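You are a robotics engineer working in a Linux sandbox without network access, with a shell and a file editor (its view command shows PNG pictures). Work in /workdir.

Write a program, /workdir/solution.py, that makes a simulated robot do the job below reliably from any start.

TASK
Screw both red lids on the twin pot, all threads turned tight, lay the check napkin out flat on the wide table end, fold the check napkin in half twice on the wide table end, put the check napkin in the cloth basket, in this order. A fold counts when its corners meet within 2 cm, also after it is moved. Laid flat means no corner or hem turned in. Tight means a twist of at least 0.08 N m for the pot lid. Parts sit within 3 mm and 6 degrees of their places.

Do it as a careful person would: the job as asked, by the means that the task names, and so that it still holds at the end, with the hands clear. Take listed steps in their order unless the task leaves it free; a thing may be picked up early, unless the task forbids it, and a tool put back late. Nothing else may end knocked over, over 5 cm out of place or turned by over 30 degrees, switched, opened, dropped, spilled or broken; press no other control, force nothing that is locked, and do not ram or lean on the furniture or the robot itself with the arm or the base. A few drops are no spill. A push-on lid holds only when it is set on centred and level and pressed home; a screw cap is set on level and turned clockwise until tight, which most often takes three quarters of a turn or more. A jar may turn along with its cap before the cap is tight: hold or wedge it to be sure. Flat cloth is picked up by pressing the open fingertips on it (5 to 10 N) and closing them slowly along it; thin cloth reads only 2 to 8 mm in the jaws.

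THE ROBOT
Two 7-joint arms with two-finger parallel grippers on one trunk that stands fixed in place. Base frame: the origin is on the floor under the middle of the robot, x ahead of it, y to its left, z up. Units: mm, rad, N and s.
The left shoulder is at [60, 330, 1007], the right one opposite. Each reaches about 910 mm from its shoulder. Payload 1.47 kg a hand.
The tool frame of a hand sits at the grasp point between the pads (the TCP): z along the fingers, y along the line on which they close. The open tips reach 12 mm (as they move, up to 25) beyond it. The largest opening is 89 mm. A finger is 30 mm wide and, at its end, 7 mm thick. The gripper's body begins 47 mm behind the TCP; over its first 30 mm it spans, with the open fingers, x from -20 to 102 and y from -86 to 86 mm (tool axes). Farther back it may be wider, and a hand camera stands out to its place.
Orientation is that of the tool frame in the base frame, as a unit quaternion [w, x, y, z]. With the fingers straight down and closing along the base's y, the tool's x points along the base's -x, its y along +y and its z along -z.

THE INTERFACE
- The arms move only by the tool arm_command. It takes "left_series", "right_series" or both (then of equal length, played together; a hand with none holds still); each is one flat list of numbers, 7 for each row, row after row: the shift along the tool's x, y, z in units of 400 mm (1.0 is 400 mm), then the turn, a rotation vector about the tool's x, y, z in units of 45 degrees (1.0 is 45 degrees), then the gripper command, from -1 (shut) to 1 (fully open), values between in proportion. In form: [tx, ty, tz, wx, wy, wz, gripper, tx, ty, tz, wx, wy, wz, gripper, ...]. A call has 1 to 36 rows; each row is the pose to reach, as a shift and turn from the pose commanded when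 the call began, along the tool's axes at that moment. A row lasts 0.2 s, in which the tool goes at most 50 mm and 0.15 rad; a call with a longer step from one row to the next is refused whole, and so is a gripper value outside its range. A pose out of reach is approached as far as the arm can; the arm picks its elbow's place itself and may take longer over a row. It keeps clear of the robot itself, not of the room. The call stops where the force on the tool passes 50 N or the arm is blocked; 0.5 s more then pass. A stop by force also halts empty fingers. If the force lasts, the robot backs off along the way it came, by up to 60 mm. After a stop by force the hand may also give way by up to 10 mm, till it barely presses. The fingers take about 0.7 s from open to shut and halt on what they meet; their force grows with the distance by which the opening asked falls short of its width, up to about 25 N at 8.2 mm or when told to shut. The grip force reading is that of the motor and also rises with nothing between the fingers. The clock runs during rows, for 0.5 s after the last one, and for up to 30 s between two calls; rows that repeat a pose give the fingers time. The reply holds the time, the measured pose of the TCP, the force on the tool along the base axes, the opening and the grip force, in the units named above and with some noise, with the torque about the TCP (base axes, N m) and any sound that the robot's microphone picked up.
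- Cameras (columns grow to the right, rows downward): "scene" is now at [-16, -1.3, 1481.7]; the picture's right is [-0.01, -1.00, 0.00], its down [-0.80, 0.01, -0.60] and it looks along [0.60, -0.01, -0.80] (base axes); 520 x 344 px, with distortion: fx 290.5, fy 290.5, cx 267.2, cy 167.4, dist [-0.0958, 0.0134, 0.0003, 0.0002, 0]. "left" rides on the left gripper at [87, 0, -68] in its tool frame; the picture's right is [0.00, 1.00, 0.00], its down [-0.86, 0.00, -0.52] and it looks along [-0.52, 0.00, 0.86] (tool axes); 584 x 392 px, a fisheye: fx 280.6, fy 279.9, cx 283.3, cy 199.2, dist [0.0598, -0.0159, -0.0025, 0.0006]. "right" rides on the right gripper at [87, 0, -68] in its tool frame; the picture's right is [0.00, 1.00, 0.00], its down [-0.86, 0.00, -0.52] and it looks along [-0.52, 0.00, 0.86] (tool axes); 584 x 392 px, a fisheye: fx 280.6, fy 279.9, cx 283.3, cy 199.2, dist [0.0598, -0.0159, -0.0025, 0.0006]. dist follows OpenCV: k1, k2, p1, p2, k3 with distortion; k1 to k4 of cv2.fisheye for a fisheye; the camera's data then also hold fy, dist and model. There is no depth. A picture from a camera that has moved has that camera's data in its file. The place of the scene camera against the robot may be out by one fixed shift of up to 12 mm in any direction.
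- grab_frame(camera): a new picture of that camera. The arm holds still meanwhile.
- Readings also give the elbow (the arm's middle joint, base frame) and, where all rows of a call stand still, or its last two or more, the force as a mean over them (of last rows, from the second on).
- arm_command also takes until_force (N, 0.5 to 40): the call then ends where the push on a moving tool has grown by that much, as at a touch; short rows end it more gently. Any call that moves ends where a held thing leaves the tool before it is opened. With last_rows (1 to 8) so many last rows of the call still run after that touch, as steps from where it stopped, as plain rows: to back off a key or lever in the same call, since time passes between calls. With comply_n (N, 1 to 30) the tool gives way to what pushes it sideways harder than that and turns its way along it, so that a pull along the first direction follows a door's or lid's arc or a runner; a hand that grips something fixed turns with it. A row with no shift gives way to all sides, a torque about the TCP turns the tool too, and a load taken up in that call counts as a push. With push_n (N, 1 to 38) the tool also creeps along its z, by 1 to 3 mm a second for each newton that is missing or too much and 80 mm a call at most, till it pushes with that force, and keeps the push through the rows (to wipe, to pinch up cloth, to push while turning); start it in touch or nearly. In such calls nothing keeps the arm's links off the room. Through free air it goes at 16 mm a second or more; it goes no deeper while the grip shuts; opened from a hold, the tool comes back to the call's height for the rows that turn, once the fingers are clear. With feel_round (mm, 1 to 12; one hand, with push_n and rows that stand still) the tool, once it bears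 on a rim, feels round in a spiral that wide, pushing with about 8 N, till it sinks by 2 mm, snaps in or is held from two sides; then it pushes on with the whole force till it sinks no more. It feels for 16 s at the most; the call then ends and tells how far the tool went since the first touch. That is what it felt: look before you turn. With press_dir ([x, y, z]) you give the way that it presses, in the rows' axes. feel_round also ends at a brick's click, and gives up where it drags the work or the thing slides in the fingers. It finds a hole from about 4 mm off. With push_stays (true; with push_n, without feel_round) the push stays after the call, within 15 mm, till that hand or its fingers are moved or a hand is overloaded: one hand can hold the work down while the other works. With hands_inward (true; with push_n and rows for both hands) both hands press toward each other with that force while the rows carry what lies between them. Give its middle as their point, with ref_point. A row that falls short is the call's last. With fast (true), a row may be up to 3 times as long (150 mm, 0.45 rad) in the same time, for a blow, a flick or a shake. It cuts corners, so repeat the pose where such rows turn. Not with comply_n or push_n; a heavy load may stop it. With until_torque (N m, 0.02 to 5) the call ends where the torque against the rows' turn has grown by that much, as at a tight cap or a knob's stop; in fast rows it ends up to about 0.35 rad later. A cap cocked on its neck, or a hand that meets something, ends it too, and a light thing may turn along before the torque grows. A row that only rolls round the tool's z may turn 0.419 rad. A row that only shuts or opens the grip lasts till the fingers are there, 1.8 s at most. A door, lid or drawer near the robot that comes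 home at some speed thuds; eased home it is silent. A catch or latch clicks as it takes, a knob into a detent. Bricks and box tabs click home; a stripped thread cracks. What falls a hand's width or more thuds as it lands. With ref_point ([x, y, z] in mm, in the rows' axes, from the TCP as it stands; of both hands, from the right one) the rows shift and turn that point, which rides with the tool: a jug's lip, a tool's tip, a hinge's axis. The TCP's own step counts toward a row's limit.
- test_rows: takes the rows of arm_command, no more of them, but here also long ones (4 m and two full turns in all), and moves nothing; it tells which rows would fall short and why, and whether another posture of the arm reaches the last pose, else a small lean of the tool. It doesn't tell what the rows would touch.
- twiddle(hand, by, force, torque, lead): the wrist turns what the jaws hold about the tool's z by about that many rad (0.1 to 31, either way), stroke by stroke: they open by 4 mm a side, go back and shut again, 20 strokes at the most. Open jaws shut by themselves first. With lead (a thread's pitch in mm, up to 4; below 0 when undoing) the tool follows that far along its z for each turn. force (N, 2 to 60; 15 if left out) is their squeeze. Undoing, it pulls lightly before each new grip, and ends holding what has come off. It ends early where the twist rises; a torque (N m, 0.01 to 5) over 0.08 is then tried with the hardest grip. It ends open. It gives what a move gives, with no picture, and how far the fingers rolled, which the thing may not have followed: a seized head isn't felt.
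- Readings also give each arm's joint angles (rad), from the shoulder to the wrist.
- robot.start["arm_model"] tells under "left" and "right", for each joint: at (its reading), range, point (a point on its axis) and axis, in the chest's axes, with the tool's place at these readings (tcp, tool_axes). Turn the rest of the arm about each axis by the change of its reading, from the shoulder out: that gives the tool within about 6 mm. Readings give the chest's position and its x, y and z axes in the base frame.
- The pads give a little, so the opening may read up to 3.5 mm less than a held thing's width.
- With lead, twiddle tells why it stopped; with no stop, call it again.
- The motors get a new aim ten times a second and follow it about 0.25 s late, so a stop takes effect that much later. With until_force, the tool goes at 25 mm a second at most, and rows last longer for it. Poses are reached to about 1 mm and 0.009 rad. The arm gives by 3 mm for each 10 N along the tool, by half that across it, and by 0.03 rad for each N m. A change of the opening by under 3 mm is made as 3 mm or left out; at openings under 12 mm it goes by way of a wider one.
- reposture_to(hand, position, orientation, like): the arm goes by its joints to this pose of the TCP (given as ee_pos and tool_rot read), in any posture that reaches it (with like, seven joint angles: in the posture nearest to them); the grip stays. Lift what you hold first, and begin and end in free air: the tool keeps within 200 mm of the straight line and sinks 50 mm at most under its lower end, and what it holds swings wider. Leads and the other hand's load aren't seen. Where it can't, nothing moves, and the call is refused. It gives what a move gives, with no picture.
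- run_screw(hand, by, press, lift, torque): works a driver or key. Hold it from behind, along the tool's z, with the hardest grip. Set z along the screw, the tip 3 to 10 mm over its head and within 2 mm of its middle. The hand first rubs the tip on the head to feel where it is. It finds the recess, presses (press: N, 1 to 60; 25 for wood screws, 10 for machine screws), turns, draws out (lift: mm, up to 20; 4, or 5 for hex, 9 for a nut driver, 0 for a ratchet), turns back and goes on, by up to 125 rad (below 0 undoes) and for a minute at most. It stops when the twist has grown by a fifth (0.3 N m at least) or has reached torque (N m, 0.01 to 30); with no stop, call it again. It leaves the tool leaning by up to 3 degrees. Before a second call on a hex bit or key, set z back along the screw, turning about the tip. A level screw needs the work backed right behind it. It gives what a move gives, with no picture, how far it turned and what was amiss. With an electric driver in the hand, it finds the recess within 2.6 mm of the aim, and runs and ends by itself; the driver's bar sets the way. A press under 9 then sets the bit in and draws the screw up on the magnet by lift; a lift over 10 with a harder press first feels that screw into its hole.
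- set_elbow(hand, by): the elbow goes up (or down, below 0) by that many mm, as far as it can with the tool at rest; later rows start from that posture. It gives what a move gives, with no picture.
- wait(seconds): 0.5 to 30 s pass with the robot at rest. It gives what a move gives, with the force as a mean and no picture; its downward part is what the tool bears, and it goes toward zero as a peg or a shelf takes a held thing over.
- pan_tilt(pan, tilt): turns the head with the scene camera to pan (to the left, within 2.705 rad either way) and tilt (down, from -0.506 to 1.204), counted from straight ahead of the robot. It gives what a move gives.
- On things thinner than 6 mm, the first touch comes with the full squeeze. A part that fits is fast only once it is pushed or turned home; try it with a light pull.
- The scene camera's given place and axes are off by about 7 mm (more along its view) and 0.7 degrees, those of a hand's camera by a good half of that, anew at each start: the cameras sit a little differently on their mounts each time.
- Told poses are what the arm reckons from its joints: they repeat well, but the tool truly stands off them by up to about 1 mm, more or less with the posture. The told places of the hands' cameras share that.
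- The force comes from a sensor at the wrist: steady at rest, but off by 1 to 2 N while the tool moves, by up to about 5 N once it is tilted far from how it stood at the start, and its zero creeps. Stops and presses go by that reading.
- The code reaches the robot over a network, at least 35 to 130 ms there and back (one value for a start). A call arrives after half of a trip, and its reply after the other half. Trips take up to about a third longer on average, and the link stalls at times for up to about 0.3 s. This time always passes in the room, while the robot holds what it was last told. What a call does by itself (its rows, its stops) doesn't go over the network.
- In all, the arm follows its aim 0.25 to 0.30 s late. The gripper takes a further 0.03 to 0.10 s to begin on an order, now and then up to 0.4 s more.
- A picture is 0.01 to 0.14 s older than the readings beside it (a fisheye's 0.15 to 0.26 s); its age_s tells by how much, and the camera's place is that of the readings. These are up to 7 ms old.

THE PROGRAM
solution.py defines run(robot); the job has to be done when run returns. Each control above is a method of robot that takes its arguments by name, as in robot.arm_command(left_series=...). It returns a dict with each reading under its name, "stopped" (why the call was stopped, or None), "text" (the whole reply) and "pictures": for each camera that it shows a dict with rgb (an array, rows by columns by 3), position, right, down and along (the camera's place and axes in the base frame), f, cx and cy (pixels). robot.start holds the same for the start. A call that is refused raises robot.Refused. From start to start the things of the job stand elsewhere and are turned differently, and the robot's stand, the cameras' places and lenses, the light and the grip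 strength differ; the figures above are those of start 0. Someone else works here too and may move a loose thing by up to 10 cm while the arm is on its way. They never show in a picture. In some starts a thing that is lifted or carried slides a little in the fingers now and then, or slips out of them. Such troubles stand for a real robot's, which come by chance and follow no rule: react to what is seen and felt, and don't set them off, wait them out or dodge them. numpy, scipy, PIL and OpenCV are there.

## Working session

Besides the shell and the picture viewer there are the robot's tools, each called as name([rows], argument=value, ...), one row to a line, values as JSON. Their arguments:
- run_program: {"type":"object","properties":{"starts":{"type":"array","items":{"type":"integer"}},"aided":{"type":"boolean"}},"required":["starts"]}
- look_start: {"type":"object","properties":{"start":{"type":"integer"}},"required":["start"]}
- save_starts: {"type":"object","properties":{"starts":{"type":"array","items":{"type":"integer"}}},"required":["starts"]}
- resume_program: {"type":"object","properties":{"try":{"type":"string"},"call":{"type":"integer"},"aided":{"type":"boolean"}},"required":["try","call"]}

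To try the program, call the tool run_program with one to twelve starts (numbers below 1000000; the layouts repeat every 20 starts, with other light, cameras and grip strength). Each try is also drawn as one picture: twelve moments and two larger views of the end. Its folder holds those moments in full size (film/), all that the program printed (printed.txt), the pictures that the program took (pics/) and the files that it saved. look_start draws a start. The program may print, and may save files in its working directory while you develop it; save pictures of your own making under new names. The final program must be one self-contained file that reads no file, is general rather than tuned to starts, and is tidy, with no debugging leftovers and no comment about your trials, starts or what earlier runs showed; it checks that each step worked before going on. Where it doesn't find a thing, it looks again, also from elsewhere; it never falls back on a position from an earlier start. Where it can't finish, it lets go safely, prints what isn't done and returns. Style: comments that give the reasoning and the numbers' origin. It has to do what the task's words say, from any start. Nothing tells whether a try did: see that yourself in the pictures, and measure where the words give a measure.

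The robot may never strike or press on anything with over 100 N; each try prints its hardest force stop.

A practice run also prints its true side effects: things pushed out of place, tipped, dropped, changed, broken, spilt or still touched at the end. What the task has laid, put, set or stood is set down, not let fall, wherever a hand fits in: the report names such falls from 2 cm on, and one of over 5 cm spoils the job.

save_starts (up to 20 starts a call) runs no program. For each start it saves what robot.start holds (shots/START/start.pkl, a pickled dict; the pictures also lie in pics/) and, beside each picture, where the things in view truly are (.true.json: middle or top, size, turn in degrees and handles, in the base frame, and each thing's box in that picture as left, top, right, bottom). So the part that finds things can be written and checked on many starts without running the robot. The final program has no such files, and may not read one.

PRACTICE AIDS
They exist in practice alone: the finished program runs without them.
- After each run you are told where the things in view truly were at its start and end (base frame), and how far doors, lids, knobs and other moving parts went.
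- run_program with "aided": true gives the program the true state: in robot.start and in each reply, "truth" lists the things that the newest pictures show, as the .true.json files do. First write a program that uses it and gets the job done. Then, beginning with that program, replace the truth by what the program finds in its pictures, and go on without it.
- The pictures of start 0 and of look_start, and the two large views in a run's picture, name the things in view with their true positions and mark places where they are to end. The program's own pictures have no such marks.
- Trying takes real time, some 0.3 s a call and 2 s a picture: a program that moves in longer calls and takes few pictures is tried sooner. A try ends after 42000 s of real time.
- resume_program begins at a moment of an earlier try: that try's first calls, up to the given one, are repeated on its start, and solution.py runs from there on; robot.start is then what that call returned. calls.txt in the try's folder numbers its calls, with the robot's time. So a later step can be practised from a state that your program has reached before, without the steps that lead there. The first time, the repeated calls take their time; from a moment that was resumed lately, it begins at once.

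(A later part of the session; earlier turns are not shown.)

```bash
cd /workdir && cat src/60_spread*
```

```text
# ---------------------------------------------------------------- holding the napkin

AHEAD, LEFTWARD = np.array([1.0, 0.0]), np.array([0.0, 1.0])
ANY_WAY = heading(np.arange(0, 180, 15))
HELD = 0.7          # the jaws read 1.6 or more with cloth between them, and 0 without


def overview(body, layout):
    """The napkin from high over the gap, or from other sides if need be; the layout is renewed too."""
    centre = layout.spot(TABLE_DEPTH / 2)
    for hand, height, lean in (("right", 420, 20), ("left", 440, 20), ("right", 520, 28)):
        with suppress(Setback):
            view = body.look_at(hand, above(layout.spot(120), 0), height, lean=lean, alone=True)
            # A napkin that lies on the tray or in the basket may hide them; they then keep their places.
            with suppress(Setback):
                layout.survey(view, centre, (260, 560))
            return Napkin(Plan(view, layout.spot(8 + 210), (210, 520)))    # from just behind the front edge on
    raise Setback("the napkin is nowhere in view")


def close_look(body, hand, place, alone=False):
    """The napkin round that place, from straight above so that raised cloth isn't seen displaced."""
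    return Napkin(Plan(body.look_at(hand, above(place, 0), 260, lean=12, alone=alone), place, 170))


def two_views(body, near, height, lean, floor=0.0):
    """The napkin near that place, seen with the camera turned toward the robot and away from it.

    A hand camera's tilt shifts what it sees by up to 10 mm; in the mean of the two views that cancels."""
    hand = "left" if near[1] > 60 else "right"
    back = np.clip(180 - 170 * SIDE[hand], *(arm_bearing(hand, near) + np.array([15, 345])))
    views = [body.look_at(hand, above(near, 0), height, *how, alone=True) for how in ((180, lean), (back, 0))]
    return [Napkin(without_floor(Plan(view, near, (220, 330), TABLE_Z + floor + 2))) for view in views]


def mean_corners(views):
    return np.mean([napkin.corners() for napkin in views], 0)


def check_held(body, *hands):
    if any(body.opening(hand) < HELD for hand in hands):
        raise Setback("the napkin is not in the fingers")


def touch_down(body, poses):
    """Bring the fingertips down to just over the cloth; from the basket's height on, by feel."""
    def at(pose, height):
        return pose.shifted([0, 0, height - drawn_back(pose.opening)])

    body.move({hand: [leaning(hand, at(pose, 100)), at(pose, BASKET_HEIGHT + 10)] for hand, pose in poses.items()}, rows=2)
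    if body.move({hand: [at(pose, 6)] for hand, pose in poses.items()}, step=5, until_force=8):
        raise Setback("a finger landed on something")


def pinch(body, poses, force=6):
    """Press the open fingertips on the cloth and close them slowly along it."""
    touch_down(body, poses)
    level = {hand: replace(pose, tip=np.array([*pose.tip[:2], body.pose(hand).tip[2]])) for hand, pose in poses.items()}
    # Slowly is under 5 mm a row, 25 mm a second.
    openings = [PINCH] * 5 + list(np.linspace(PINCH, 0, 8))
    body.move({hand: [replace(pose, opening=opening) for opening in openings] for hand, pose in level.items()}, push_n=force)
    # Friction may hold the jaws ajar till they are off the table; each newton has bent the arm by 0.8 mm.
    body.move({hand: [body.pose(hand).shifted([0, 0, 3 + 0.8 * force])] for hand in poses}, rows=3)
    check_held(body, *poses)


def carried(body, hand, place, height, yaw=None):
    """The hand with its fingertips there, upright or leaning ahead as far as reach demands."""
    pose = replace(body.pose(hand), tip=above(place, height), lean=(0.0, 0.0))
    return leaning(hand, pose if yaw is None else replace(pose, yaw=yaw), AHEAD)


def carry_both(body, layout, span, stations, yaws=None, aside=0.0, **how):
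    """Take both hands, span apart, through stations of (distance behind the front edge, height)."""
    body.move({hand: [carried(body, hand, layout.spot(behind, aside + side * span / 2), height, (yaws or {}).get(hand))
                      for behind, height in stations] for hand, side in SIDE.items()}, **how)
    check_held(body, *SIDE)


def hand_span(body):
    return distance(body.pose("left").tip, body.pose("right").tip)


def let_go(body, *hands, away=(0.0, 0.0)):
    """Open just enough to free the pleat, and rise off it."""
    body.grip(hands, PINCH + 14)
    body.move({hand: [leaning(hand, body.pose(hand).shifted([*away, 60]))] for hand in hands}, step=25)


def part_hands(body, *hands):
    """Hands that stand close move sideways first, or their cameras would meet as they turn."""
    if hands and hand_span(body) < 260:
        body.move({hand: [leaning(hand, body.pose(hand).shifted([0, 260 / len(hands) * SIDE[hand], 50]))] for hand in hands})


def put_down(body, layout):
    """Lay what is held on the middle of the table, and clear the hands away."""
    holding = [hand for hand in SIDE if body.asked[hand] == 0 and body.opening(hand) >= HELD]
    empty = [hand for hand in SIDE if hand not in holding]
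    if empty:
        let_go(body, *empty)
        part_hands(body, *empty)
        body.park(*empty)
    if holding:
        poses = {hand: body.pose(hand) for hand in holding}
        middle = np.mean([pose.tip for pose in poses.values()], 0)
        narrow = min(1.0, (layout.gap - 160) / hand_span(body))
        # Hands that stand close keep the lean that holds their wrists apart.
        close = hand_span(body) < 130
        body.move({hand: [leaning(hand, Pose(above(layout.spot(170) + narrow * (pose.tip - middle)[:2], height),
                                             pose.yaw, np.multiply(close, pose.lean)), AHEAD)
                          for height in (max(middle[2] - TABLE_Z, 70), 20)] for hand, pose in poses.items()}, step=25)
        let_go(body, *holding)
        part_hands(body, *holding)


def recover(body, layout, setback):
    """Say what went wrong and free the hands; a stop on the way leaves them less far to go."""
    print("napkin:", setback)
    for _ in range(3):
        with suppress(Setback):
            return put_down(body, layout)


# ---------------------------------------------------------------- spreading the napkin

NEAR_HEM = 25.0     # where the spread napkin begins, behind the table's front edge
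OVERHANG = 8.0      # the hem then hangs 50 mm over the edge; at 90 its weight would draw the napkin off
# Joint angles that hold a hand level with the elbow up. Left to itself it may swing 300 mm out to the side.
LEVEL_POSTURE = (0.5, 0.1, -0.5, 2.7, 2.0, 1.6, -2.8)


def hang(body, layout, behind, height, yaws=None):
    """Hang the napkin taut between the hands; returns how far apart they then are."""
    poses = {hand: body.pose(hand) for hand in SIDE}
    # Unless told otherwise the hands turn as the line between them does, so that the cloth isn't twisted.
    turn = 90 - bearing(poses["left"].tip - poses["right"].tip)
    yaws = {hand: np.clip(pose.yaw + turn, 70, 290) for hand, pose in poses.items()} | (yaws or {})
    carry_both(body, layout, hand_span(body) - 10, [(150, max(height, 220)), (behind, height)], yaws, step=35)
    carry_both(body, layout, DIAGONAL, [(behind, height)], step=5, until_force=1.5)
    return hand_span(body)


def pinch_tip(body, layout, hand, near, choose, closings, yaw=None):
    """Pinch the tip that choose picks from a close look near that place.

    With one fingertip on more layers than the other a pinch fails; it is then tried another way."""
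    for attempt in range(3):
        napkin = close_look(body, hand, near)
        near = choose(napkin)
        pose = napkin.pinch_near(layout, hand, near, closings, yaw, margin=2 + 4 * attempt)
        with suppress(Setback):
            return pinch(body, {hand: pose})
        let_go(body, hand)
        closings = heading(pose.yaw + np.arange(-45, 46, 15))
    raise Setback("the pinch takes no cloth")


def catch_lowest(body, layout, holder):
    """Hang the napkin from one hand, over the table, and shut the other on its lowest corner."""
    free = OTHER[holder]
    place, toward = np.array([max(layout.front + 100, 620), 0.0]), heading(-65 * SIDE[free])

    def level(tip, back, aside=0):
        return Pose(tip + [*aside * across(toward) - back * toward, 0], 180 + bearing(toward), 95 * toward, OPEN)

    held, height = body.pose(holder), 700
    body.move({holder: [leaning(holder, held.shifted([0, 0, 60])),
                        leaning(holder, Pose(above(place, height), np.clip(held.yaw, 120, 240)))],
               free: body.way_to(free, parked(free))}, step=35)
    body.reposture(free, level(above(place, 225), 150, -110 * SIDE[free]), LEVEL_POSTURE)
    for attempt in range(4):
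        views = []
        for aside in (-110, 110):
            body.go(free, level(above(place, 225), 150, aside * SIDE[free]), rest=3)
            views.append(body.look(free))
        corner, miss = lowest_corner(views, place, toward)
        check_held(body, holder)
        if corner is None:
            height -= 100
        elif miss < 20 + 6 * attempt and distance(corner[:2], place) < 130:
            body.go(free, level(corner + [0, 0, 6], 110), step=35)
            body.go(free, level(corner + [0, 0, 6], -25), step=20)
            body.grip([free], 0, rows=5)
            if body.opening(free) >= HELD:
                return
            body.go(free, level(corner, 150), step=25)
        # Turned, the napkin shows its corners from another side.
        body.go(holder, leaning(holder, Pose(above(place, max(height, 500)), (180, 110, 250, 180)[attempt])))
    raise Setback("the hanging napkin's corner can't be caught")


def swap_to_flap(body, layout):
    """Lay the stretched diagonal down, and move one hand on to the corner of the upper half.

    The halves hang together. Drawn over the front edge, their corners come last and lie out flat."""
    span = min(hand_span(body) - 40, layout.gap - 45)
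    carry_both(body, layout, span, [(-15, 290), (-15, 170), (215, 60), (275, BASKET_HEIGHT + 7)], aside=10, step=25, rest=2)
    flaps = Napkin(Plan(View(body.picture("scene")), layout.spot(150), (190, 290)))
    grips = {hand: body.pose(hand).tip[:2] for hand in SIDE}
    middle = np.mean(list(grips.values()), 0)

    def flap_corner(napkin, hand):
        """On that hand's side, the point with the longest way round from grip to grip."""
        points = napkin.outline[SIDE[hand] * (napkin.outline[:, 1] - middle[1]) > 15]
        if not len(points):
            raise Setback("the halves don't lie out")
        return points[sum(np.linalg.norm(points - grip, axis=1) for grip in grips.values()).argmax()]

    corners = {hand: flap_corner(flaps, hand) for hand in SIDE}
    hems = {hand: unit(grips[OTHER[hand]] - corner) for hand, corner in corners.items()}
    hand = upper_half(flaps, np.mean(list(corners.values()), 0) + 85 * AHEAD)
    let_go(body, hand)
    pinch_tip(body, layout, hand, corners[hand], lambda napkin: flap_corner(napkin, hand),
              heading(bearing(hems[hand]) + np.array([90, 80, 100, 70, 110])), bearing(hems[hand]))
    return hand


def upper_half(flaps, overlap):
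    """Where the halves overlap, the checks run along the upper one's long hem, 30 degrees off the fold."""
    return max(SIDE, key=lambda hand: flaps.stripes(overlap, heading(-62 * SIDE[hand])))


def hangs_open(body):
    """Whether the head sees the whole napkin hang between the hands, with nothing slung over the hem."""
    axes = wall_axes(AHEAD)
    centre = axes @ (np.mean([body.pose(hand).tip for hand in SIDE], 0) - [0, 0, SHORT / 2])
    wall = Plan(View(body.picture("scene")).turned(axes), centre, (190, 260), centre[2])
    return Napkin(wall).area > 0.75 * LONG * SHORT


def take_long_hem(body, layout, napkin):
    """From a pinch at a tip of the heap, end with the napkin hanging open by a long hem.

    What hangs lowest is always a corner, and from a corner it is the opposite one."""
    # Of a napkin that lies folded, the far right corner is a loose one.
    tip = napkin.corners()[2] if napkin.corner_gaps().max() < 15 else napkin.tips()[0]
    holder = "left" if tip[1] > layout.spot(0)[1] else "right"
    body.park(OTHER[holder])
    pinch_tip(body, layout, holder, tip, lambda seen: min(seen.tips(), key=lambda place: distance(place, tip)), ANY_WAY)
    for _ in range(4):
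        catch_lowest(body, layout, holder)
        holder = OTHER[holder]
        # A caught corner leaves the jaws on the camera's side, which so must face the other hand.
        # Each grip lies 15 to 35 mm in from its corner.
        if hang(body, layout, 150, 400, {hand: 180 - 90 * side for hand, side in SIDE.items()}) > DIAGONAL - 60:
            holder = swap_to_flap(body, layout)
            span = hang(body, layout, 260, SHORT + 20, {OTHER[holder]: 180 + 90 * SIDE[holder]})
            if LONG - 90 < span < LONG + 10 and hangs_open(body):
                return
        body.grip([OTHER[holder]], OPEN)
    raise Setback("found no long hem")


def take_near_hem(body, layout, napkin):
    """Pinch the two near corners of a napkin that is spread already."""
    ends = dict(zip(("left", "right"), napkin.corners()))
    along = unit(ends["left"] - ends["right"])
    square = heading(bearing(across(along)) + np.array([0, -10, 10]))
    pinch(body, {hand: napkin.pinch_near(layout, hand, end, square, 180 + 90 * SIDE[hand]) for hand, end in ends.items()})
    hang(body, layout, 260, SHORT + 20)


def lay_back(body, layout):
    """Draw the hanging napkin toward the robot, till the pinched hem can hang over the front edge."""
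    span = hand_span(body) - 6
    carry_both(body, layout, span, [(315, SHORT + 5)], step=35, rest=2)
    carry_both(body, layout, span, [(255, 228), (195, 195), (40, 60), (-OVERHANG, 20)], step=22)
    let_go(body, *SIDE, away=(-10, 0))


def draw_out(body, layout, napkin):
    """Press near the far corners and slide them to their places; the near hem trails over the edge."""
    far = dict(zip(("right", "left"), napkin.corners()[2:]))
    along = unit(far["left"] - far["right"])
    half = min(distance(*far.values()) + 24, LONG + 8) / 2
    ends = {hand: pinch_pose(layout, hand, layout.spot(NEAR_HEM + SHORT - 24, side * (half - 60)), LEFTWARD, yaw=180)
            for hand, side in SIDE.items()}
    starts = {hand: replace(end, tip=np.array([*far[hand] - 60 * SIDE[hand] * along + 24 * across(along), end.tip[2]]))
              for hand, end in ends.items()}
    touch_down(body, starts)
    slide(body, {hand: (ends[hand].tip - starts[hand].tip)[:2] for hand in SIDE})


def slide(body, shifts):
    """Press the fingertips on the cloth under them and slide it over the table, which has less friction."""
    body.move({hand: [body.pose(hand), body.pose(hand).shifted([*shift, 0])] for hand, shift in shifts.items()},
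              rows=5, step=8, push_n=5.5)
    body.move({hand: [leaning(hand, body.pose(hand).shifted([0, 0, 50]))] for hand in shifts}, step=25)


def is_flat(napkin):
    """A hem turned in is a strip of 20 mm or more, and so is the gap at a corner turned in."""
    misfit = np.abs(side_lengths(napkin.corners()) - [LONG, SHORT, LONG, SHORT])
    return napkin.area > 0.96 * LONG * SHORT and misfit.max() < 15 and napkin.corner_gaps().max() < 15


def corner_press(layout, hand, place, inward):
    """The shut hand with the lowest part of its fingertips on that place, or as near as leaves room to slide.

    If they can, the fingertips lie along a creased tip's ridge: pushed at one end, it turns the hem under."""
    for by, closing in product((0, 5, 10, 15), (inward, LEFTWARD, AHEAD)):
        with suppress(Setback):
            spot = place + by * np.sign(inward) * LEFTWARD
            lean = pinch_pose(layout, hand, spot, closing, 0, 180).lean
            pose = pinch_pose(layout, hand, spot + 12 * lean / max(np.hypot(*lean), 10), closing, 0, 180)
            if layout.has_room(pose.shifted([*-9 * inward, 0])):
                return pose
    raise Setback("no room to press a corner")


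# A corner's tip may keep a crease, 10 mm in from it. By how the tip points, this is the way of the
# finger that flattens it: (distance in from the corner, height) at each station.
# A tip that points down props up a tent, whose ridge is rolled inward over it. One that points up is swept outward.
STROKES = {"down": ((7, 11), (16, 7.5), (20, 3)), "up": ((30, 3), (19, 3), (8, 3)), "flat": ((32, 6), (32, 4), (32, 3))}


def iron(body, layout, corners, curls, ends, by):
    """Press two opposite corners flat, and slide them apart so that the hems shift by that much."""
    # The first 2.5 mm at each end only take up slack; so does the way back from a tent, 9 mm.
    stretch = by / 1.5 + 2.5 * all(curls[index] != "down" for index in ends.values())
    paths, shifts = {}, {}
    for hand, index in ends.items():
        inward, stroke = unit(np.sign(corners.mean(0) - corners[index])), STROKES[curls[index]]
        press = corner_press(layout, hand, corners[index] + stroke[-1][0] * inward, inward)
        paths[hand] = [press.shifted([*(depth - stroke[-1][0]) * inward, height]) for depth, height in stroke]
        shifts[hand] = stretch * unit(corners[index] - corners.mean(0)) - 9 * (curls[index] == "down") * inward
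    touch_down(body, {hand: path[0].shifted([0, 0, -6]) for hand, path in paths.items()})
    body.move({hand: path[1:] for hand, path in paths.items()}, rows=3)
    slide(body, shifts)


def curl(facing, over, corner, before):
    """How a corner's tip points, from its bluntness as seen from across the napkin and from over it.

    A tent is 19 to 29 wide from across. A tip that stands up leans away from that camera and so looks
    sharp, but is over 19 wide from above. One that stays blunt after a stroke needs the other one."""
    widths = facing.bluntness(corner), over.bluntness(corner)
    if before != "flat":
        return "flat" if max(widths) < 21 else {"down": "up", "up": "down"}[before]
    if widths[1] > 19 and widths[0] < 20.5:
        return "up"
    return "down" if widths[0] > 18 else "flat"


def smooth(body, layout, middle):
    """Make the open napkin square and its corners flat, and return them.

    The weave keeps some shear from hanging by a diagonal. By as much the first fold's layers would lie
    apart, and from 4 mm on a pinch loses the lower one. A curled tip would turn in as its hem lands."""
    diagonals, curls = [{"left": 0, "right": 2}, {"left": 3, "right": 1}], ["flat"] * 4
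    for attempt, limit in enumerate((2, 2, 2.5, 2.5, 3, np.inf)):
        views = two_views(body, middle, 410, 0)
        corners, shear = mean_corners(views), np.mean([napkin.shear() for napkin in views])
        curls = [curl(views[index // 2], views[1 - index // 2], corners[index], curls[index]) if attempt < 4 else "flat"
                 for index in range(4)]
        longer, shorter = diagonals if shear > 0 else diagonals[::-1]
        strokes = [(ends, by) for ends, by in ((longer, 0), (shorter, abs(shear)))
                   if by > limit or any(curls[index] != "flat" for index in ends.values())]
        if not strokes:
            return corners
        for ends, by in strokes:
            iron(body, layout, corners, curls, ends, by)


def spread(body, layout):
    """Work from any heap to a napkin that lies flat and square, and return its corners."""
    step, draws = None, 0
    for _ in range(20):
        try:
            napkin = overview(body, layout)
            corners = napkin.corners()
            if draws and corners[2:, 0].min() < layout.front + NEAR_HEM + SHORT - 14:
                draws -= 1
                draw_out(body, layout, napkin)
            elif step is not smooth and is_flat(napkin) and corners[:, 0].min() > layout.front + 10:
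                step = smooth
                return smooth(body, layout, napkin.middle)
            else:
                step = take_near_hem if napkin.area > 0.85 * LONG * SHORT and step is not take_near_hem else take_long_hem
                step(body, layout, napkin)
                lay_back(body, layout)
                draws = 2
        except Setback as setback:
            recover(body, layout, setback)
            draws = 0
    raise Setback("the napkin doesn't come to lie flat")
```

```bash
cd /workdir && cat src/50_napvision* src/70_fold* src/80_basket* src/90_main*
```

```text
# ---------------------------------------------------------------- seeing the napkin

PINCH = 32.0    # opening before a pinch: it gathers a pleat half as high


class Napkin:
    """The napkin's outline as one view shows it."""

    def __init__(self, plan):
        self.plan, self.mask = plan, cloth_mask(plan)
        self.area = self.plan.area(self.mask)
        if self.area < 50 * 50:
            raise Setback("the napkin is not in view")
        contour = max(cv2.findContours(self.mask.astype(np.uint8), cv2.RETR_EXTERNAL, cv2.CHAIN_APPROX_NONE)[0], key=len)
        self.outline = self.plan.xy[contour[:, 0, 1], contour[:, 0, 0]]
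        self.middle = self.plan.xy[self.mask].mean(0)

    def extreme(self, direction):
        return self.outline[(self.outline @ direction).argmax()]

    def tips(self):
        """The outline's pointed places, sharpest first: a free corner has a quarter of cloth round it."""
        share = self.plan.at(self.plan.mean(self.mask | ~self.plan.seen, np.ones_like(self.mask), 7), self.outline)
        found = []
        for index in np.argsort(share):
            if (not found or share[index] < 0.42) and all(distance(self.outline[index], other) > 45 for other in found):
                found.append(self.outline[index])
        return found

    def corners(self):
        """Where the outline's four straight sides meet: near left, near right, far right, far left."""
        box = cv2.boxPoints(cv2.minAreaRect(self.outline.astype(np.float32))).astype(float)
        box = box[np.argsort([-bearing(corner - box.mean(0)) % 360 for corner in box])][[2, 1, 0, 3]]
        ways = np.array([unit(way) for way in np.roll(box, -1, 0) - box])
        nearest = np.argmin([np.abs((self.outline - start) @ across(way)) for start, way in zip(box, ways)], 0)
        lines = []
        for index, (start, way, length) in enumerate(zip(box, ways, side_lengths(box))):
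            # The corners themselves may be round or curled, so a side's ends are left out.
            side = self.outline[(nearest == index) & (np.abs((self.outline - start) @ way / length - 0.5) < 0.42)]
            if len(side) < 20:
                return box
            line = cv2.fitLine(side.astype(np.float32), cv2.DIST_HUBER, 1.0, 0.01, 0.01).ravel()
            lines.append([*across(line[:2]), across(line[:2]) @ line[2:]])
        pairs = np.stack([np.roll(lines, 1, 0), lines], 1)
        return np.linalg.solve(pairs[..., :2], pairs[..., 2:])[..., 0]

    def wave(self, place, direction):
        """The checks' swing along that direction round that place; its phase tells where white lies."""
        plan = self.plan
        # A window of about one check's radius tells directions some 10 degrees apart.
        cloth = plan.shrunk(self.mask & plan.seen, 4)
        swing = np.exp(-((plan.xy - place) ** 2).sum(-1) / (2 * 24 ** 2)) * cloth * (plan.blueness - plan.mean(plan.blueness, cloth, 12))
        return (swing * np.exp(2j * np.pi * (plan.xy - place) @ direction / CHECK)).sum()

    def stripes(self, place, direction):
        """How strongly the checks round that place repeat along and across that direction."""
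        return sum(abs(self.wave(place, way)) ** 2 for way in (direction, across(direction)))

    def to_middle(self, place, along):
        """How far along from a place within 6 mm of it the uppermost layer's middle line runs."""
        white = np.angle(self.wave(place, along)) / (2 * np.pi) * CHECK
        return min(white + np.array([MIDDLE_OFF_WHITE, -MIDDLE_OFF_WHITE]), key=abs)

    def to_edge(self, place, outward):
        """How far outward from a place near it the outline runs."""
        ahead, aside = np.array([outward, across(outward)]) @ (self.outline - place).T
        ahead = ahead[(np.abs(aside) < 12) & (np.abs(ahead) < 45)]
        if not len(ahead):
            raise Setback("the napkin's edge isn't where it was")
        return float(np.median(ahead))

    def shear(self):
        """How far to the left of the far hem's middle the near hem's lies, by the open napkin's checks."""
        corners = self.corners()
        along = lengthwise(corners)
        waves = np.array([self.wave(corners.mean(0) + by * across(along), along) for by in (-115, 0, 115)])
        # Cut off by the hems, the outer windows are centred only 218 apart.
        return np.angle(waves[1:] / waves[:-1]).sum() / (2 * np.pi) * CHECK * SHORT / 218

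    def corner_gaps(self):
        """How far the cloth stays from each of its corners."""
        return np.linalg.norm(self.outline - self.corners()[:, None], axis=2).min(1)

    def bluntness(self, corner):
        """The outline's width 3 mm in from its end at that corner; blur makes it 10 for a sharp one."""
        outward = unit(np.sign(corner - self.middle))
        reach = self.outline @ outward
        return np.ptp(self.outline[reach > reach.max() - 3] @ across(outward))

    def pinch_near(self, layout, hand, goal, closings, yaw=None, margin=2):
        """The pinch nearest to goal, along one of these directions, with both fingertips wholly on cloth."""
        places = goal + np.moveaxis(np.mgrid[-70:71:2, -70:71:2], 0, -1).reshape(-1, 2)
        places = places[np.argsort(np.linalg.norm(places - goal, axis=1))]
        cloth, options = self.plan.shrunk(self.mask, margin), []
        for closing in closings:
            pads = np.array([side * (PINCH / 2 + depth) * closing + width * across(closing) for side in (1, -1)
                             for depth in (0, FINGER_THICKNESS) for width in np.linspace(-0.5, 0.5, 5) * FINGER_WIDTH])
            fits = places[self.plan.at(cloth, places[:, None] + pads).min(1) > 0.5]
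            for place in np.concatenate([fits[:20], fits[20::25]]):
                with suppress(Setback):
                    pose = pinch_pose(layout, hand, place, closing, yaw=yaw)
                    # A leaning finger holds with its corner only: 3 degrees count as a millimetre.
                    options.append((distance(place, goal) + np.hypot(*pose.lean) / 3, pose))
                    break
        if not options:
            raise Setback("no place to pinch the napkin")
        return min(options, key=lambda option: option[0])[1]


def side_lengths(corners):
    """Of the near, right, far and left side."""
    return np.linalg.norm(corners - np.roll(corners, -1, 0), axis=1)


def lengthwise(corners):
    """The direction from the right side's middle to the left one's."""
    near_left, near_right, far_right, far_left = corners
    return unit(near_left + far_left - near_right - far_right)


def lowest_corner(views, place, toward):
    """Where the sight lines to the lowest yellow of the napkin that hangs over that place meet.

    Also returns by how much they miss each other: two low corners may each be lowest in one view."""
    axes = wall_axes(toward)
    # From 215 mm up, the sight lines pass over the basket and all else that is tan.
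    centre, sights = axes @ above(place, 335), []
    for view in views:
        plan = Plan(view.turned(axes), centre, (120, 200), centre[2])
        yellow = plan.opened(pale(plan) & (plan.blueness < -0.35) & (plan.redness > -0.05), 4)
        points = plan.xy[yellow & best_patch(plan.closed(yellow, 22), yellow)]
        if len(points) < 200:
            return None, np.inf
        lowest = points[points[:, 0] < points[:, 0].min() + 5].mean(0)
        sights.append(unit(np.array([*lowest, centre[2]]) @ axes - view.place))
    apart = views[1].place - views[0].place
    lengths = np.linalg.lstsq(np.transpose([sights[0], -sights[1]]), apart, rcond=None)[0]
    ends = [view.place + length * sight for view, length, sight in zip(views, lengths, sights)]
    return np.mean(ends, 0), distance(*ends)


def pinch_pose(layout, hand, place, closing, opening=PINCH, yaw=None):
    """The hand on the table at that place, turned near that yaw or else with its camera to the left.

    Both fingertips must touch, so the hand may lean only about the line on which they close."""
    turn = arm_bearing(hand, place)
    outward = across(closing) * np.sign(across(closing) @ heading(turn))
    first = jaw_yaw(closing, 225 + turn if yaw is None else yaw)
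    for yaw in (first, first - 180, first + 180):
        for lean in range(0, 46, 2):
            pose = Pose(above(place, FINGER_WIDTH / 2 * np.sin(np.radians(lean))), yaw, lean * outward, opening)
            if within_reach(hand, pose):
                if 10 < yaw - turn < 350 and layout.has_room(pose):
                    return pose
                break
    raise Setback("no room or reach for a pinch")


# ---------------------------------------------------------------- folding

# A pinch raises a crest. Pinched at both ends of its middle line and lifted, the napkin hangs
# doubled with its corners level, and drawn out along the table it lies folded.

DRAG = 60.0          # a lay is this much longer than what hangs
# The second fold's pinches lie this far in from the hems and from the first crest, which leaves
# 106 mm between the hands. Their bodies clear each other if the near one leans 10 degrees more.
FAR_IN, NEAR_IN = 12.0, 20.0
FAR_LEAN, NEAR_LEAN = 14.0, 24.0
TWO_PLY = 2.25       # the jaws read up to this on a pleat of one layer, and up to 4.6 on one of two


def measure(body, near, floor=0.0):
    """The corners of the folded napkin near that place, seen from as nearly overhead as can be."""
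    return mean_corners(two_views(body, near, 380, 16, floor))


def lean_needed(*poses):
    """How far ahead hands must lean to reach all of these poses, each a dict by hand."""
    for extra in range(0, 60, 2):
        if all(within_reach(hand, leant(pose, extra)) for pair in poses for hand, pose in pair.items()):
            return extra
    return np.inf


def leant(pose, extra):
    return replace(pose, lean=np.add(pose.lean, extra * AHEAD))


def in_step(poses):
    """The poses, all leant ahead as far as the farthest needs, so that the hands keep their distance."""
    extra = lean_needed(poses)
    if extra == np.inf:
        raise Setback("out of the arms' reach")
    return {hand: leant(pose, extra) for hand, pose in poses.items()}


def follow(body, legs, **how):
    legs = [in_step(leg) for leg in legs]
    body.move({hand: [leg[hand] for leg in legs] for hand in legs[0]}, **how)


def carry(body, grips, stations, **how):
    """Take the hands from their grips through stations of (level shift, height, further lean)."""
    follow(body, [{hand: Pose(above(pose.tip[:2] + shift, height), pose.yaw, np.add(pose.lean, lean))
                   for hand, pose in grips.items()} for shift, height, lean in stations], **how)
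    check_held(body, *grips)


def press_crest(body, hands, floor, onward):
    """Let go of the standing crest, and press it over onward with the shut fingers.

    While it stands the layers go round a bend, which leaves each 5 mm shorter than the one above."""
    body.grip(hands, 15)
    poses = {hand: body.pose(hand) for hand in hands}
    follow(body, [{hand: pose.shifted(pose.rotation.apply([0, 0, -26])) for hand, pose in poses.items()}], step=9)
    for ahead, height, step in ((-14, 30, 9), (14, 3, 6), (14, 80, 25)):
        follow(body, [{hand: Pose(above(pose.tip[:2] + ahead * onward, floor + height), pose.yaw, pose.lean)
                       for hand, pose in poses.items()}], step=step)


def lay_doubled(body, grips, length, start, direction, lean):
    """Lift the crest till the halves of that length of cloth hang, shift it by start and lay it out that way."""
    depth, raised = (length - PINCH) / 2, max(pose.tip[2] for pose in grips.values()) - TABLE_Z
    carry(body, grips, [(0, raised + depth + 28, 0), (start, raised + depth + 24, 0)], step=25, rest=2)
    # Hems that land steeply buckle and tuck under, so they graze the table at 1 in 2 and bend back.
    # In the end they slide, which draws all layers taut.
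    carry(body, grips, [(start + share * (depth + DRAG) * direction, raised + height, -share ** 2 * lean * direction)
                        for share, height in ((0.22, depth - 10), (0.43, depth - 42), (0.85, depth / 5), (1, 6 + lean / 5))],
          step=16)
    press_crest(body, grips, raised, direction)


def fold_lengthwise(body, layout, corners):
    """Fold the flat napkin into a strip that lies along the table's front edge."""
    near_left, near_right, far_right, far_left = corners
    ends = {"left": (near_left + far_left) / 2, "right": (near_right + far_right) / 2}
    along = lengthwise(corners)
    grips = {hand: pinch_pose(layout, hand, end - 22 * SIDE[hand] * along, across(along))
             for hand, end in ends.items()}
    pinch(body, grips)
    start = (layout.front + NEAR_HEM + SHORT / 2 + DRAG - corners[:, 0].mean()) * AHEAD
    lay_doubled(body, grips, SHORT, start, across(along), 15)


def plan_crosswise(layout, hems, crest, along):
    """The grips for the second fold and the y at which its lay starts, with the least lean that reaches.

    The hands stand one behind the other, their cameras turned outward. The near one leans out of
    the far one's way; the arms aren't mirror images, so the left one has to lean more."""
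    def grips(far, extra, shift=0.0, height=0.0):
        rows = ((far, hems - FAR_IN * outward, 0, FAR_LEAN + extra),
                (OTHER[far], crest + NEAR_IN * outward, 180 * SIDE[far], NEAR_LEAN + extra + 7 * (far == "right")))
        return {hand: Pose(above(place + shift * LEFTWARD, height + FINGER_WIDTH / 2 * np.sin(np.radians(tilt))),
                           jaw_yaw(along, 180) + turn, tilt * outward, PINCH) for hand, place, turn, tilt in rows}

    # The lay is 250 long, the crest falls 25 onward, and fingers that take it need 45 to the basket.
    outward, middle, options = -across(along), layout.spot(0)[1], []
    for far in SIDE:
        for start in np.arange(middle + layout.gap / 2 - 320, middle - layout.gap / 2 + 15, -10):
            extra = lean_needed(*(grips(far, 0, y - hems[1], height)
                                  for y, height in ((hems[1], 215), (start, 215), (start + 250, 6))))
            # Among equals, the arms stay farthest apart where the lay is centred a little to the far hand's side.
            options.append((extra + 10 * (far == "right") + abs(start + 125 - 75 * SIDE[far]) / 100, far, extra, start))
    _, far, extra, start = min(options, default=(0, "", np.inf, 0))
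    if extra > 20:
        raise Setback("no room or reach for the second fold")
    return grips(far, extra), start


def fold_crosswise(body, layout, corners):
    """Fold the strip in half.

    A light, flat pinch takes the upper layer alone. The leaning fingers bear on their heels,
    and pressed hard these drive the lower layer too."""
    near_left, near_right, far_right, far_left = corners
    along, hems, crest = lengthwise(corners), (far_left + far_right) / 2, (near_left + near_right) / 2
    grips, start = plan_crosswise(layout, hems, crest, along)
    body.move({hand: [leaning(hand, pose.shifted([0, 150 * SIDE[hand], 130]))] for hand, pose in grips.items()})
    for hand in SIDE:
        body.straighten(hand, 0.2)    # or the forearms may meet
    body.move({hand: [leaning(hand, pose.shifted([0, 0, height])) for height in (100, 45)] for hand, pose in grips.items()}, rest=2)
    # Each degree by which the grips' line is askew parts the corners by 6 mm, so each hand
    # centres itself on the checks under it.
    for (hand, pose), outward, depth in zip(grips.items(), (-across(along), across(along)), (FAR_IN, NEAR_IN)):
        strip, place = Napkin(Plan(body.look(hand), pose.tip, 90)), pose.tip[:2]
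        grips[hand] = pose.shifted([*strip.to_middle(place, along) * along + (strip.to_edge(place, outward) - depth) * outward, 0])
    pinch(body, grips, force=16)
    if body.opening(next(iter(grips))) <= TWO_PLY:
        raise Setback("the far hand holds the upper layer only")
    lay_doubled(body, grips, LONG, (start - hems[1]) * LEFTWARD, along, 0)
    part_hands(body, *SIDE)


# A fold's outline is as much too large as its layers lie askew. With the corners met, the round
# crests make it this large:
STRIP_WIDTH, PACKET_LENGTH = SHORT / 2 + 2, LONG / 2 + 6


def strip_error(corners):
    """How far apart the corners lie after the first fold, whose crest is the near side."""
    near, right, far, left = side_lengths(corners)
    return float(np.hypot(2 * (max(left, right) - STRIP_WIDTH), far - near - 6))


def packet_error(corners):
    """How far apart the corners lie after the second fold, whose crest is the left side."""
    near, right, far, left = side_lengths(corners)
    return float(np.hypot(2 * (far - PACKET_LENGTH), 1.4 * (right - STRIP_WIDTH)))


# ---------------------------------------------------------------- the basket

BASKET_WALL = 7.0    # from the outside of the basket's rim to the inside of its flared wall, half way up
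NOSE = 24.0          # opening for the bite on a folded napkin's crest


def find_basket(body, layout):
    """The basket's middle and its long axis, pointing left, from its rim seen from above."""
    guess = layout.basket.mean(0)
    view = body.look_at("left", above(guess, BASKET_HEIGHT), 330, lean=15, alone=True)
    plan = without_floor(Plan(view, guess, (190, 280), TABLE_Z + BASKET_HEIGHT))
    tan = best_patch(plan.opened(ndimage.binary_fill_holes(basket_cells(plan)), 40))
    if plan.area(tan) < 0.8 * BASKET_SIZE.prod():
        raise Setback("the basket is not in full view")
    box = cv2.boxPoints(cv2.minAreaRect(plan.xy[tan].astype(np.float32))).astype(float)
    axis = unit(max(box[1] - box[0], box[2] - box[1], key=np.linalg.norm))
    return box.mean(0), axis * np.sign(axis[1])


def shove(body, hand, wall, by, height):
    """Push the wall at that place by so much along y, with two fingers side by side so that it turns square."""
    onward = np.sign(by) * LEFTWARD
    touching = wall - FINGER_WIDTH / 2 * onward
    touch_down(body, {hand: leaning(hand, Pose(above(touching - 25 * onward, height - 6), 270, opening=50))})
    pose = body.pose(hand)
    body.go(hand, replace(pose, tip=np.array([*touching + by * LEFTWARD, pose.tip[2]])), step=6)
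    body.go(hand, *(leaning(hand, body.pose(hand).shifted([*-10 * onward, rise])) for rise in (0, 90)), step=25)


def make_room(body, layout):
    """Move the basket and the tray apart if the gap is too narrow for the napkin and the fingers at its hems.

    Each may end 50 mm out of place, and the pot may have crept 11 on its tray already."""
    lacking = LONG + 70 - layout.gap
    if lacking > 8:
        middle, _ = find_basket(body, layout)
        shove(body, "left", middle + (BASKET_SIZE[0] / 2 - BASKET_WALL) * LEFTWARD, min(lacking, 38), 16)
        body.park("left")
    if lacking > 38 + 8:
        edge = np.array([(layout.tray[:, 0].min() + layout.tray[:, 0].max()) / 2, layout.tray[:, 1].max()])
        shove(body, "right", edge, -min(lacking - 38, 28), 4)


def take_crest(body, layout, corners):
    """Pinch the very nose of the second crest; a wider bite would draw the top layer along.

    The hand gives way to the hind finger as it closes. A bite that misses shifts nothing."""
    onward, crest = lengthwise(corners), corners[[0, 3]].mean(0)
    for past in (1, -3, -7):    # where the leading pad comes down, counted from the outline
        grip = pinch_pose(layout, "left", crest + (past - NOSE / 2) * onward, onward, NOSE, yaw=180)
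        touch_down(body, {"left": grip.shifted([0, 0, 4])})
        pose = body.pose("left")
        with suppress(Setback):
            body.go("left", pose, replace(pose.shifted([*-NOSE / 4 * onward, 0]), opening=0), rows=6, push_n=2)
            body.go("left", body.pose("left").shifted([*12 * onward, 14]), rows=3)
            check_held(body, "left")
            return body.pose("left")
        body.grip(["left"], NOSE)
    raise Setback("the folded napkin's crest can't be taken")


def put_in_basket(body, layout, corners):
    """Draw the folded napkin by its crest over the rim into the basket, and return the basket's middle.

    Kept low, the layers lie on each other all the way; hanging free, they would slip apart."""
    middle, axis = find_basket(body, layout)
    grip = take_crest(body, layout, corners)
    # The path runs a little near the robot, which keeps the four loose corners off the far wall.
    wall = middle - (BASKET_SIZE[0] / 2 - 4) * axis + 8 * across(axis) - grip.tip[:2]
    carry(body, {"left": Pose(grip.tip, jaw_yaw(axis, 180))},
          [(wall + travel * axis, height, 0) for travel, height in ((-30, 50), (90, 50), (185, 30), (219, 12))],
          step=16, rest=2)
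    body.grip(["left"], 20)
    body.go("left", leaning("left", body.pose("left").shifted([0, 0, 70]), AHEAD), step=15)
    return middle


# ---------------------------------------------------------------- the job

ROUNDS = 6
# The task allows 20 mm between the corners; the rest is for what the pictures don't tell.
STRIP_LIMIT, PACKET_LIMIT = 15.0, 13.0


def find_layout(body):
    """The table as the head sees it, else as a hand does. The head ends looking at the table."""
    layout = Layout()
    body.park(*SIDE)
    body.robot.pan_tilt(pan=0.0, tilt=0.92)
    for camera in ("scene", *SIDE):
        with suppress(Setback):
            view = (View(body.picture(camera)) if camera == "scene"
                    else body.look_at(camera, above((600, 0), 0), 480, lean=24, alone=True))
            layout.survey(view, (620, 0), (380, 850))
            return layout
    raise Setback("the table with the tray and the basket is not in view")


def require(what, error, limit):
    if error > limit:
        raise Setback(f"{what} the corners lie some {error:.0f} mm apart")


def stow_napkin(body, layout, slack):
    """One round from spreading to the basket, with every result measured."""
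    fold_lengthwise(body, layout, spread(body, layout))
    strip = measure(body, layout.spot(NEAR_HEM + SHORT / 4))
    require("after the first fold", strip_error(strip), STRIP_LIMIT + slack)
    fold_crosswise(body, layout, strip)
    packet = measure(body, layout.spot(NEAR_HEM + SHORT / 4, 70))
    require("after the second fold", packet_error(packet), PACKET_LIMIT + slack)
    packet = measure(body, put_in_basket(body, layout, packet), BASKET_FLOOR + 2)
    if min(depth_in(layout.basket, corner) for corner in packet) < -5:
        raise Setback("the napkin doesn't lie inside the basket")
    require("in the basket", packet_error(packet), PACKET_LIMIT + 3 + slack)


def do_napkin(body, layout):
    overview(body, layout)
    make_room(body, layout)
    for done in range(ROUNDS):
        try:
            # Each round is a little less strict, since a near miss is likelier to count than not.
            return stow_napkin(body, layout, slack=1.5 * done)
        except Setback as setback:
            recover(body, layout, setback)
    raise Setback("no round came out right")


def run(robot):
    body, undone = Body(robot), ["screwing the lids on", "folding the napkin into the basket"]
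    try:
        layout = find_layout(body)
        for step in (screw_lids, do_napkin):
            step(body, layout)
            undone.pop(0)
        print("done")
    except Setback as setback:
        print(f"not done: {'; '.join(undone)} ({setback})")
    with suppress(Setback):
        body.park(*SIDE)
```

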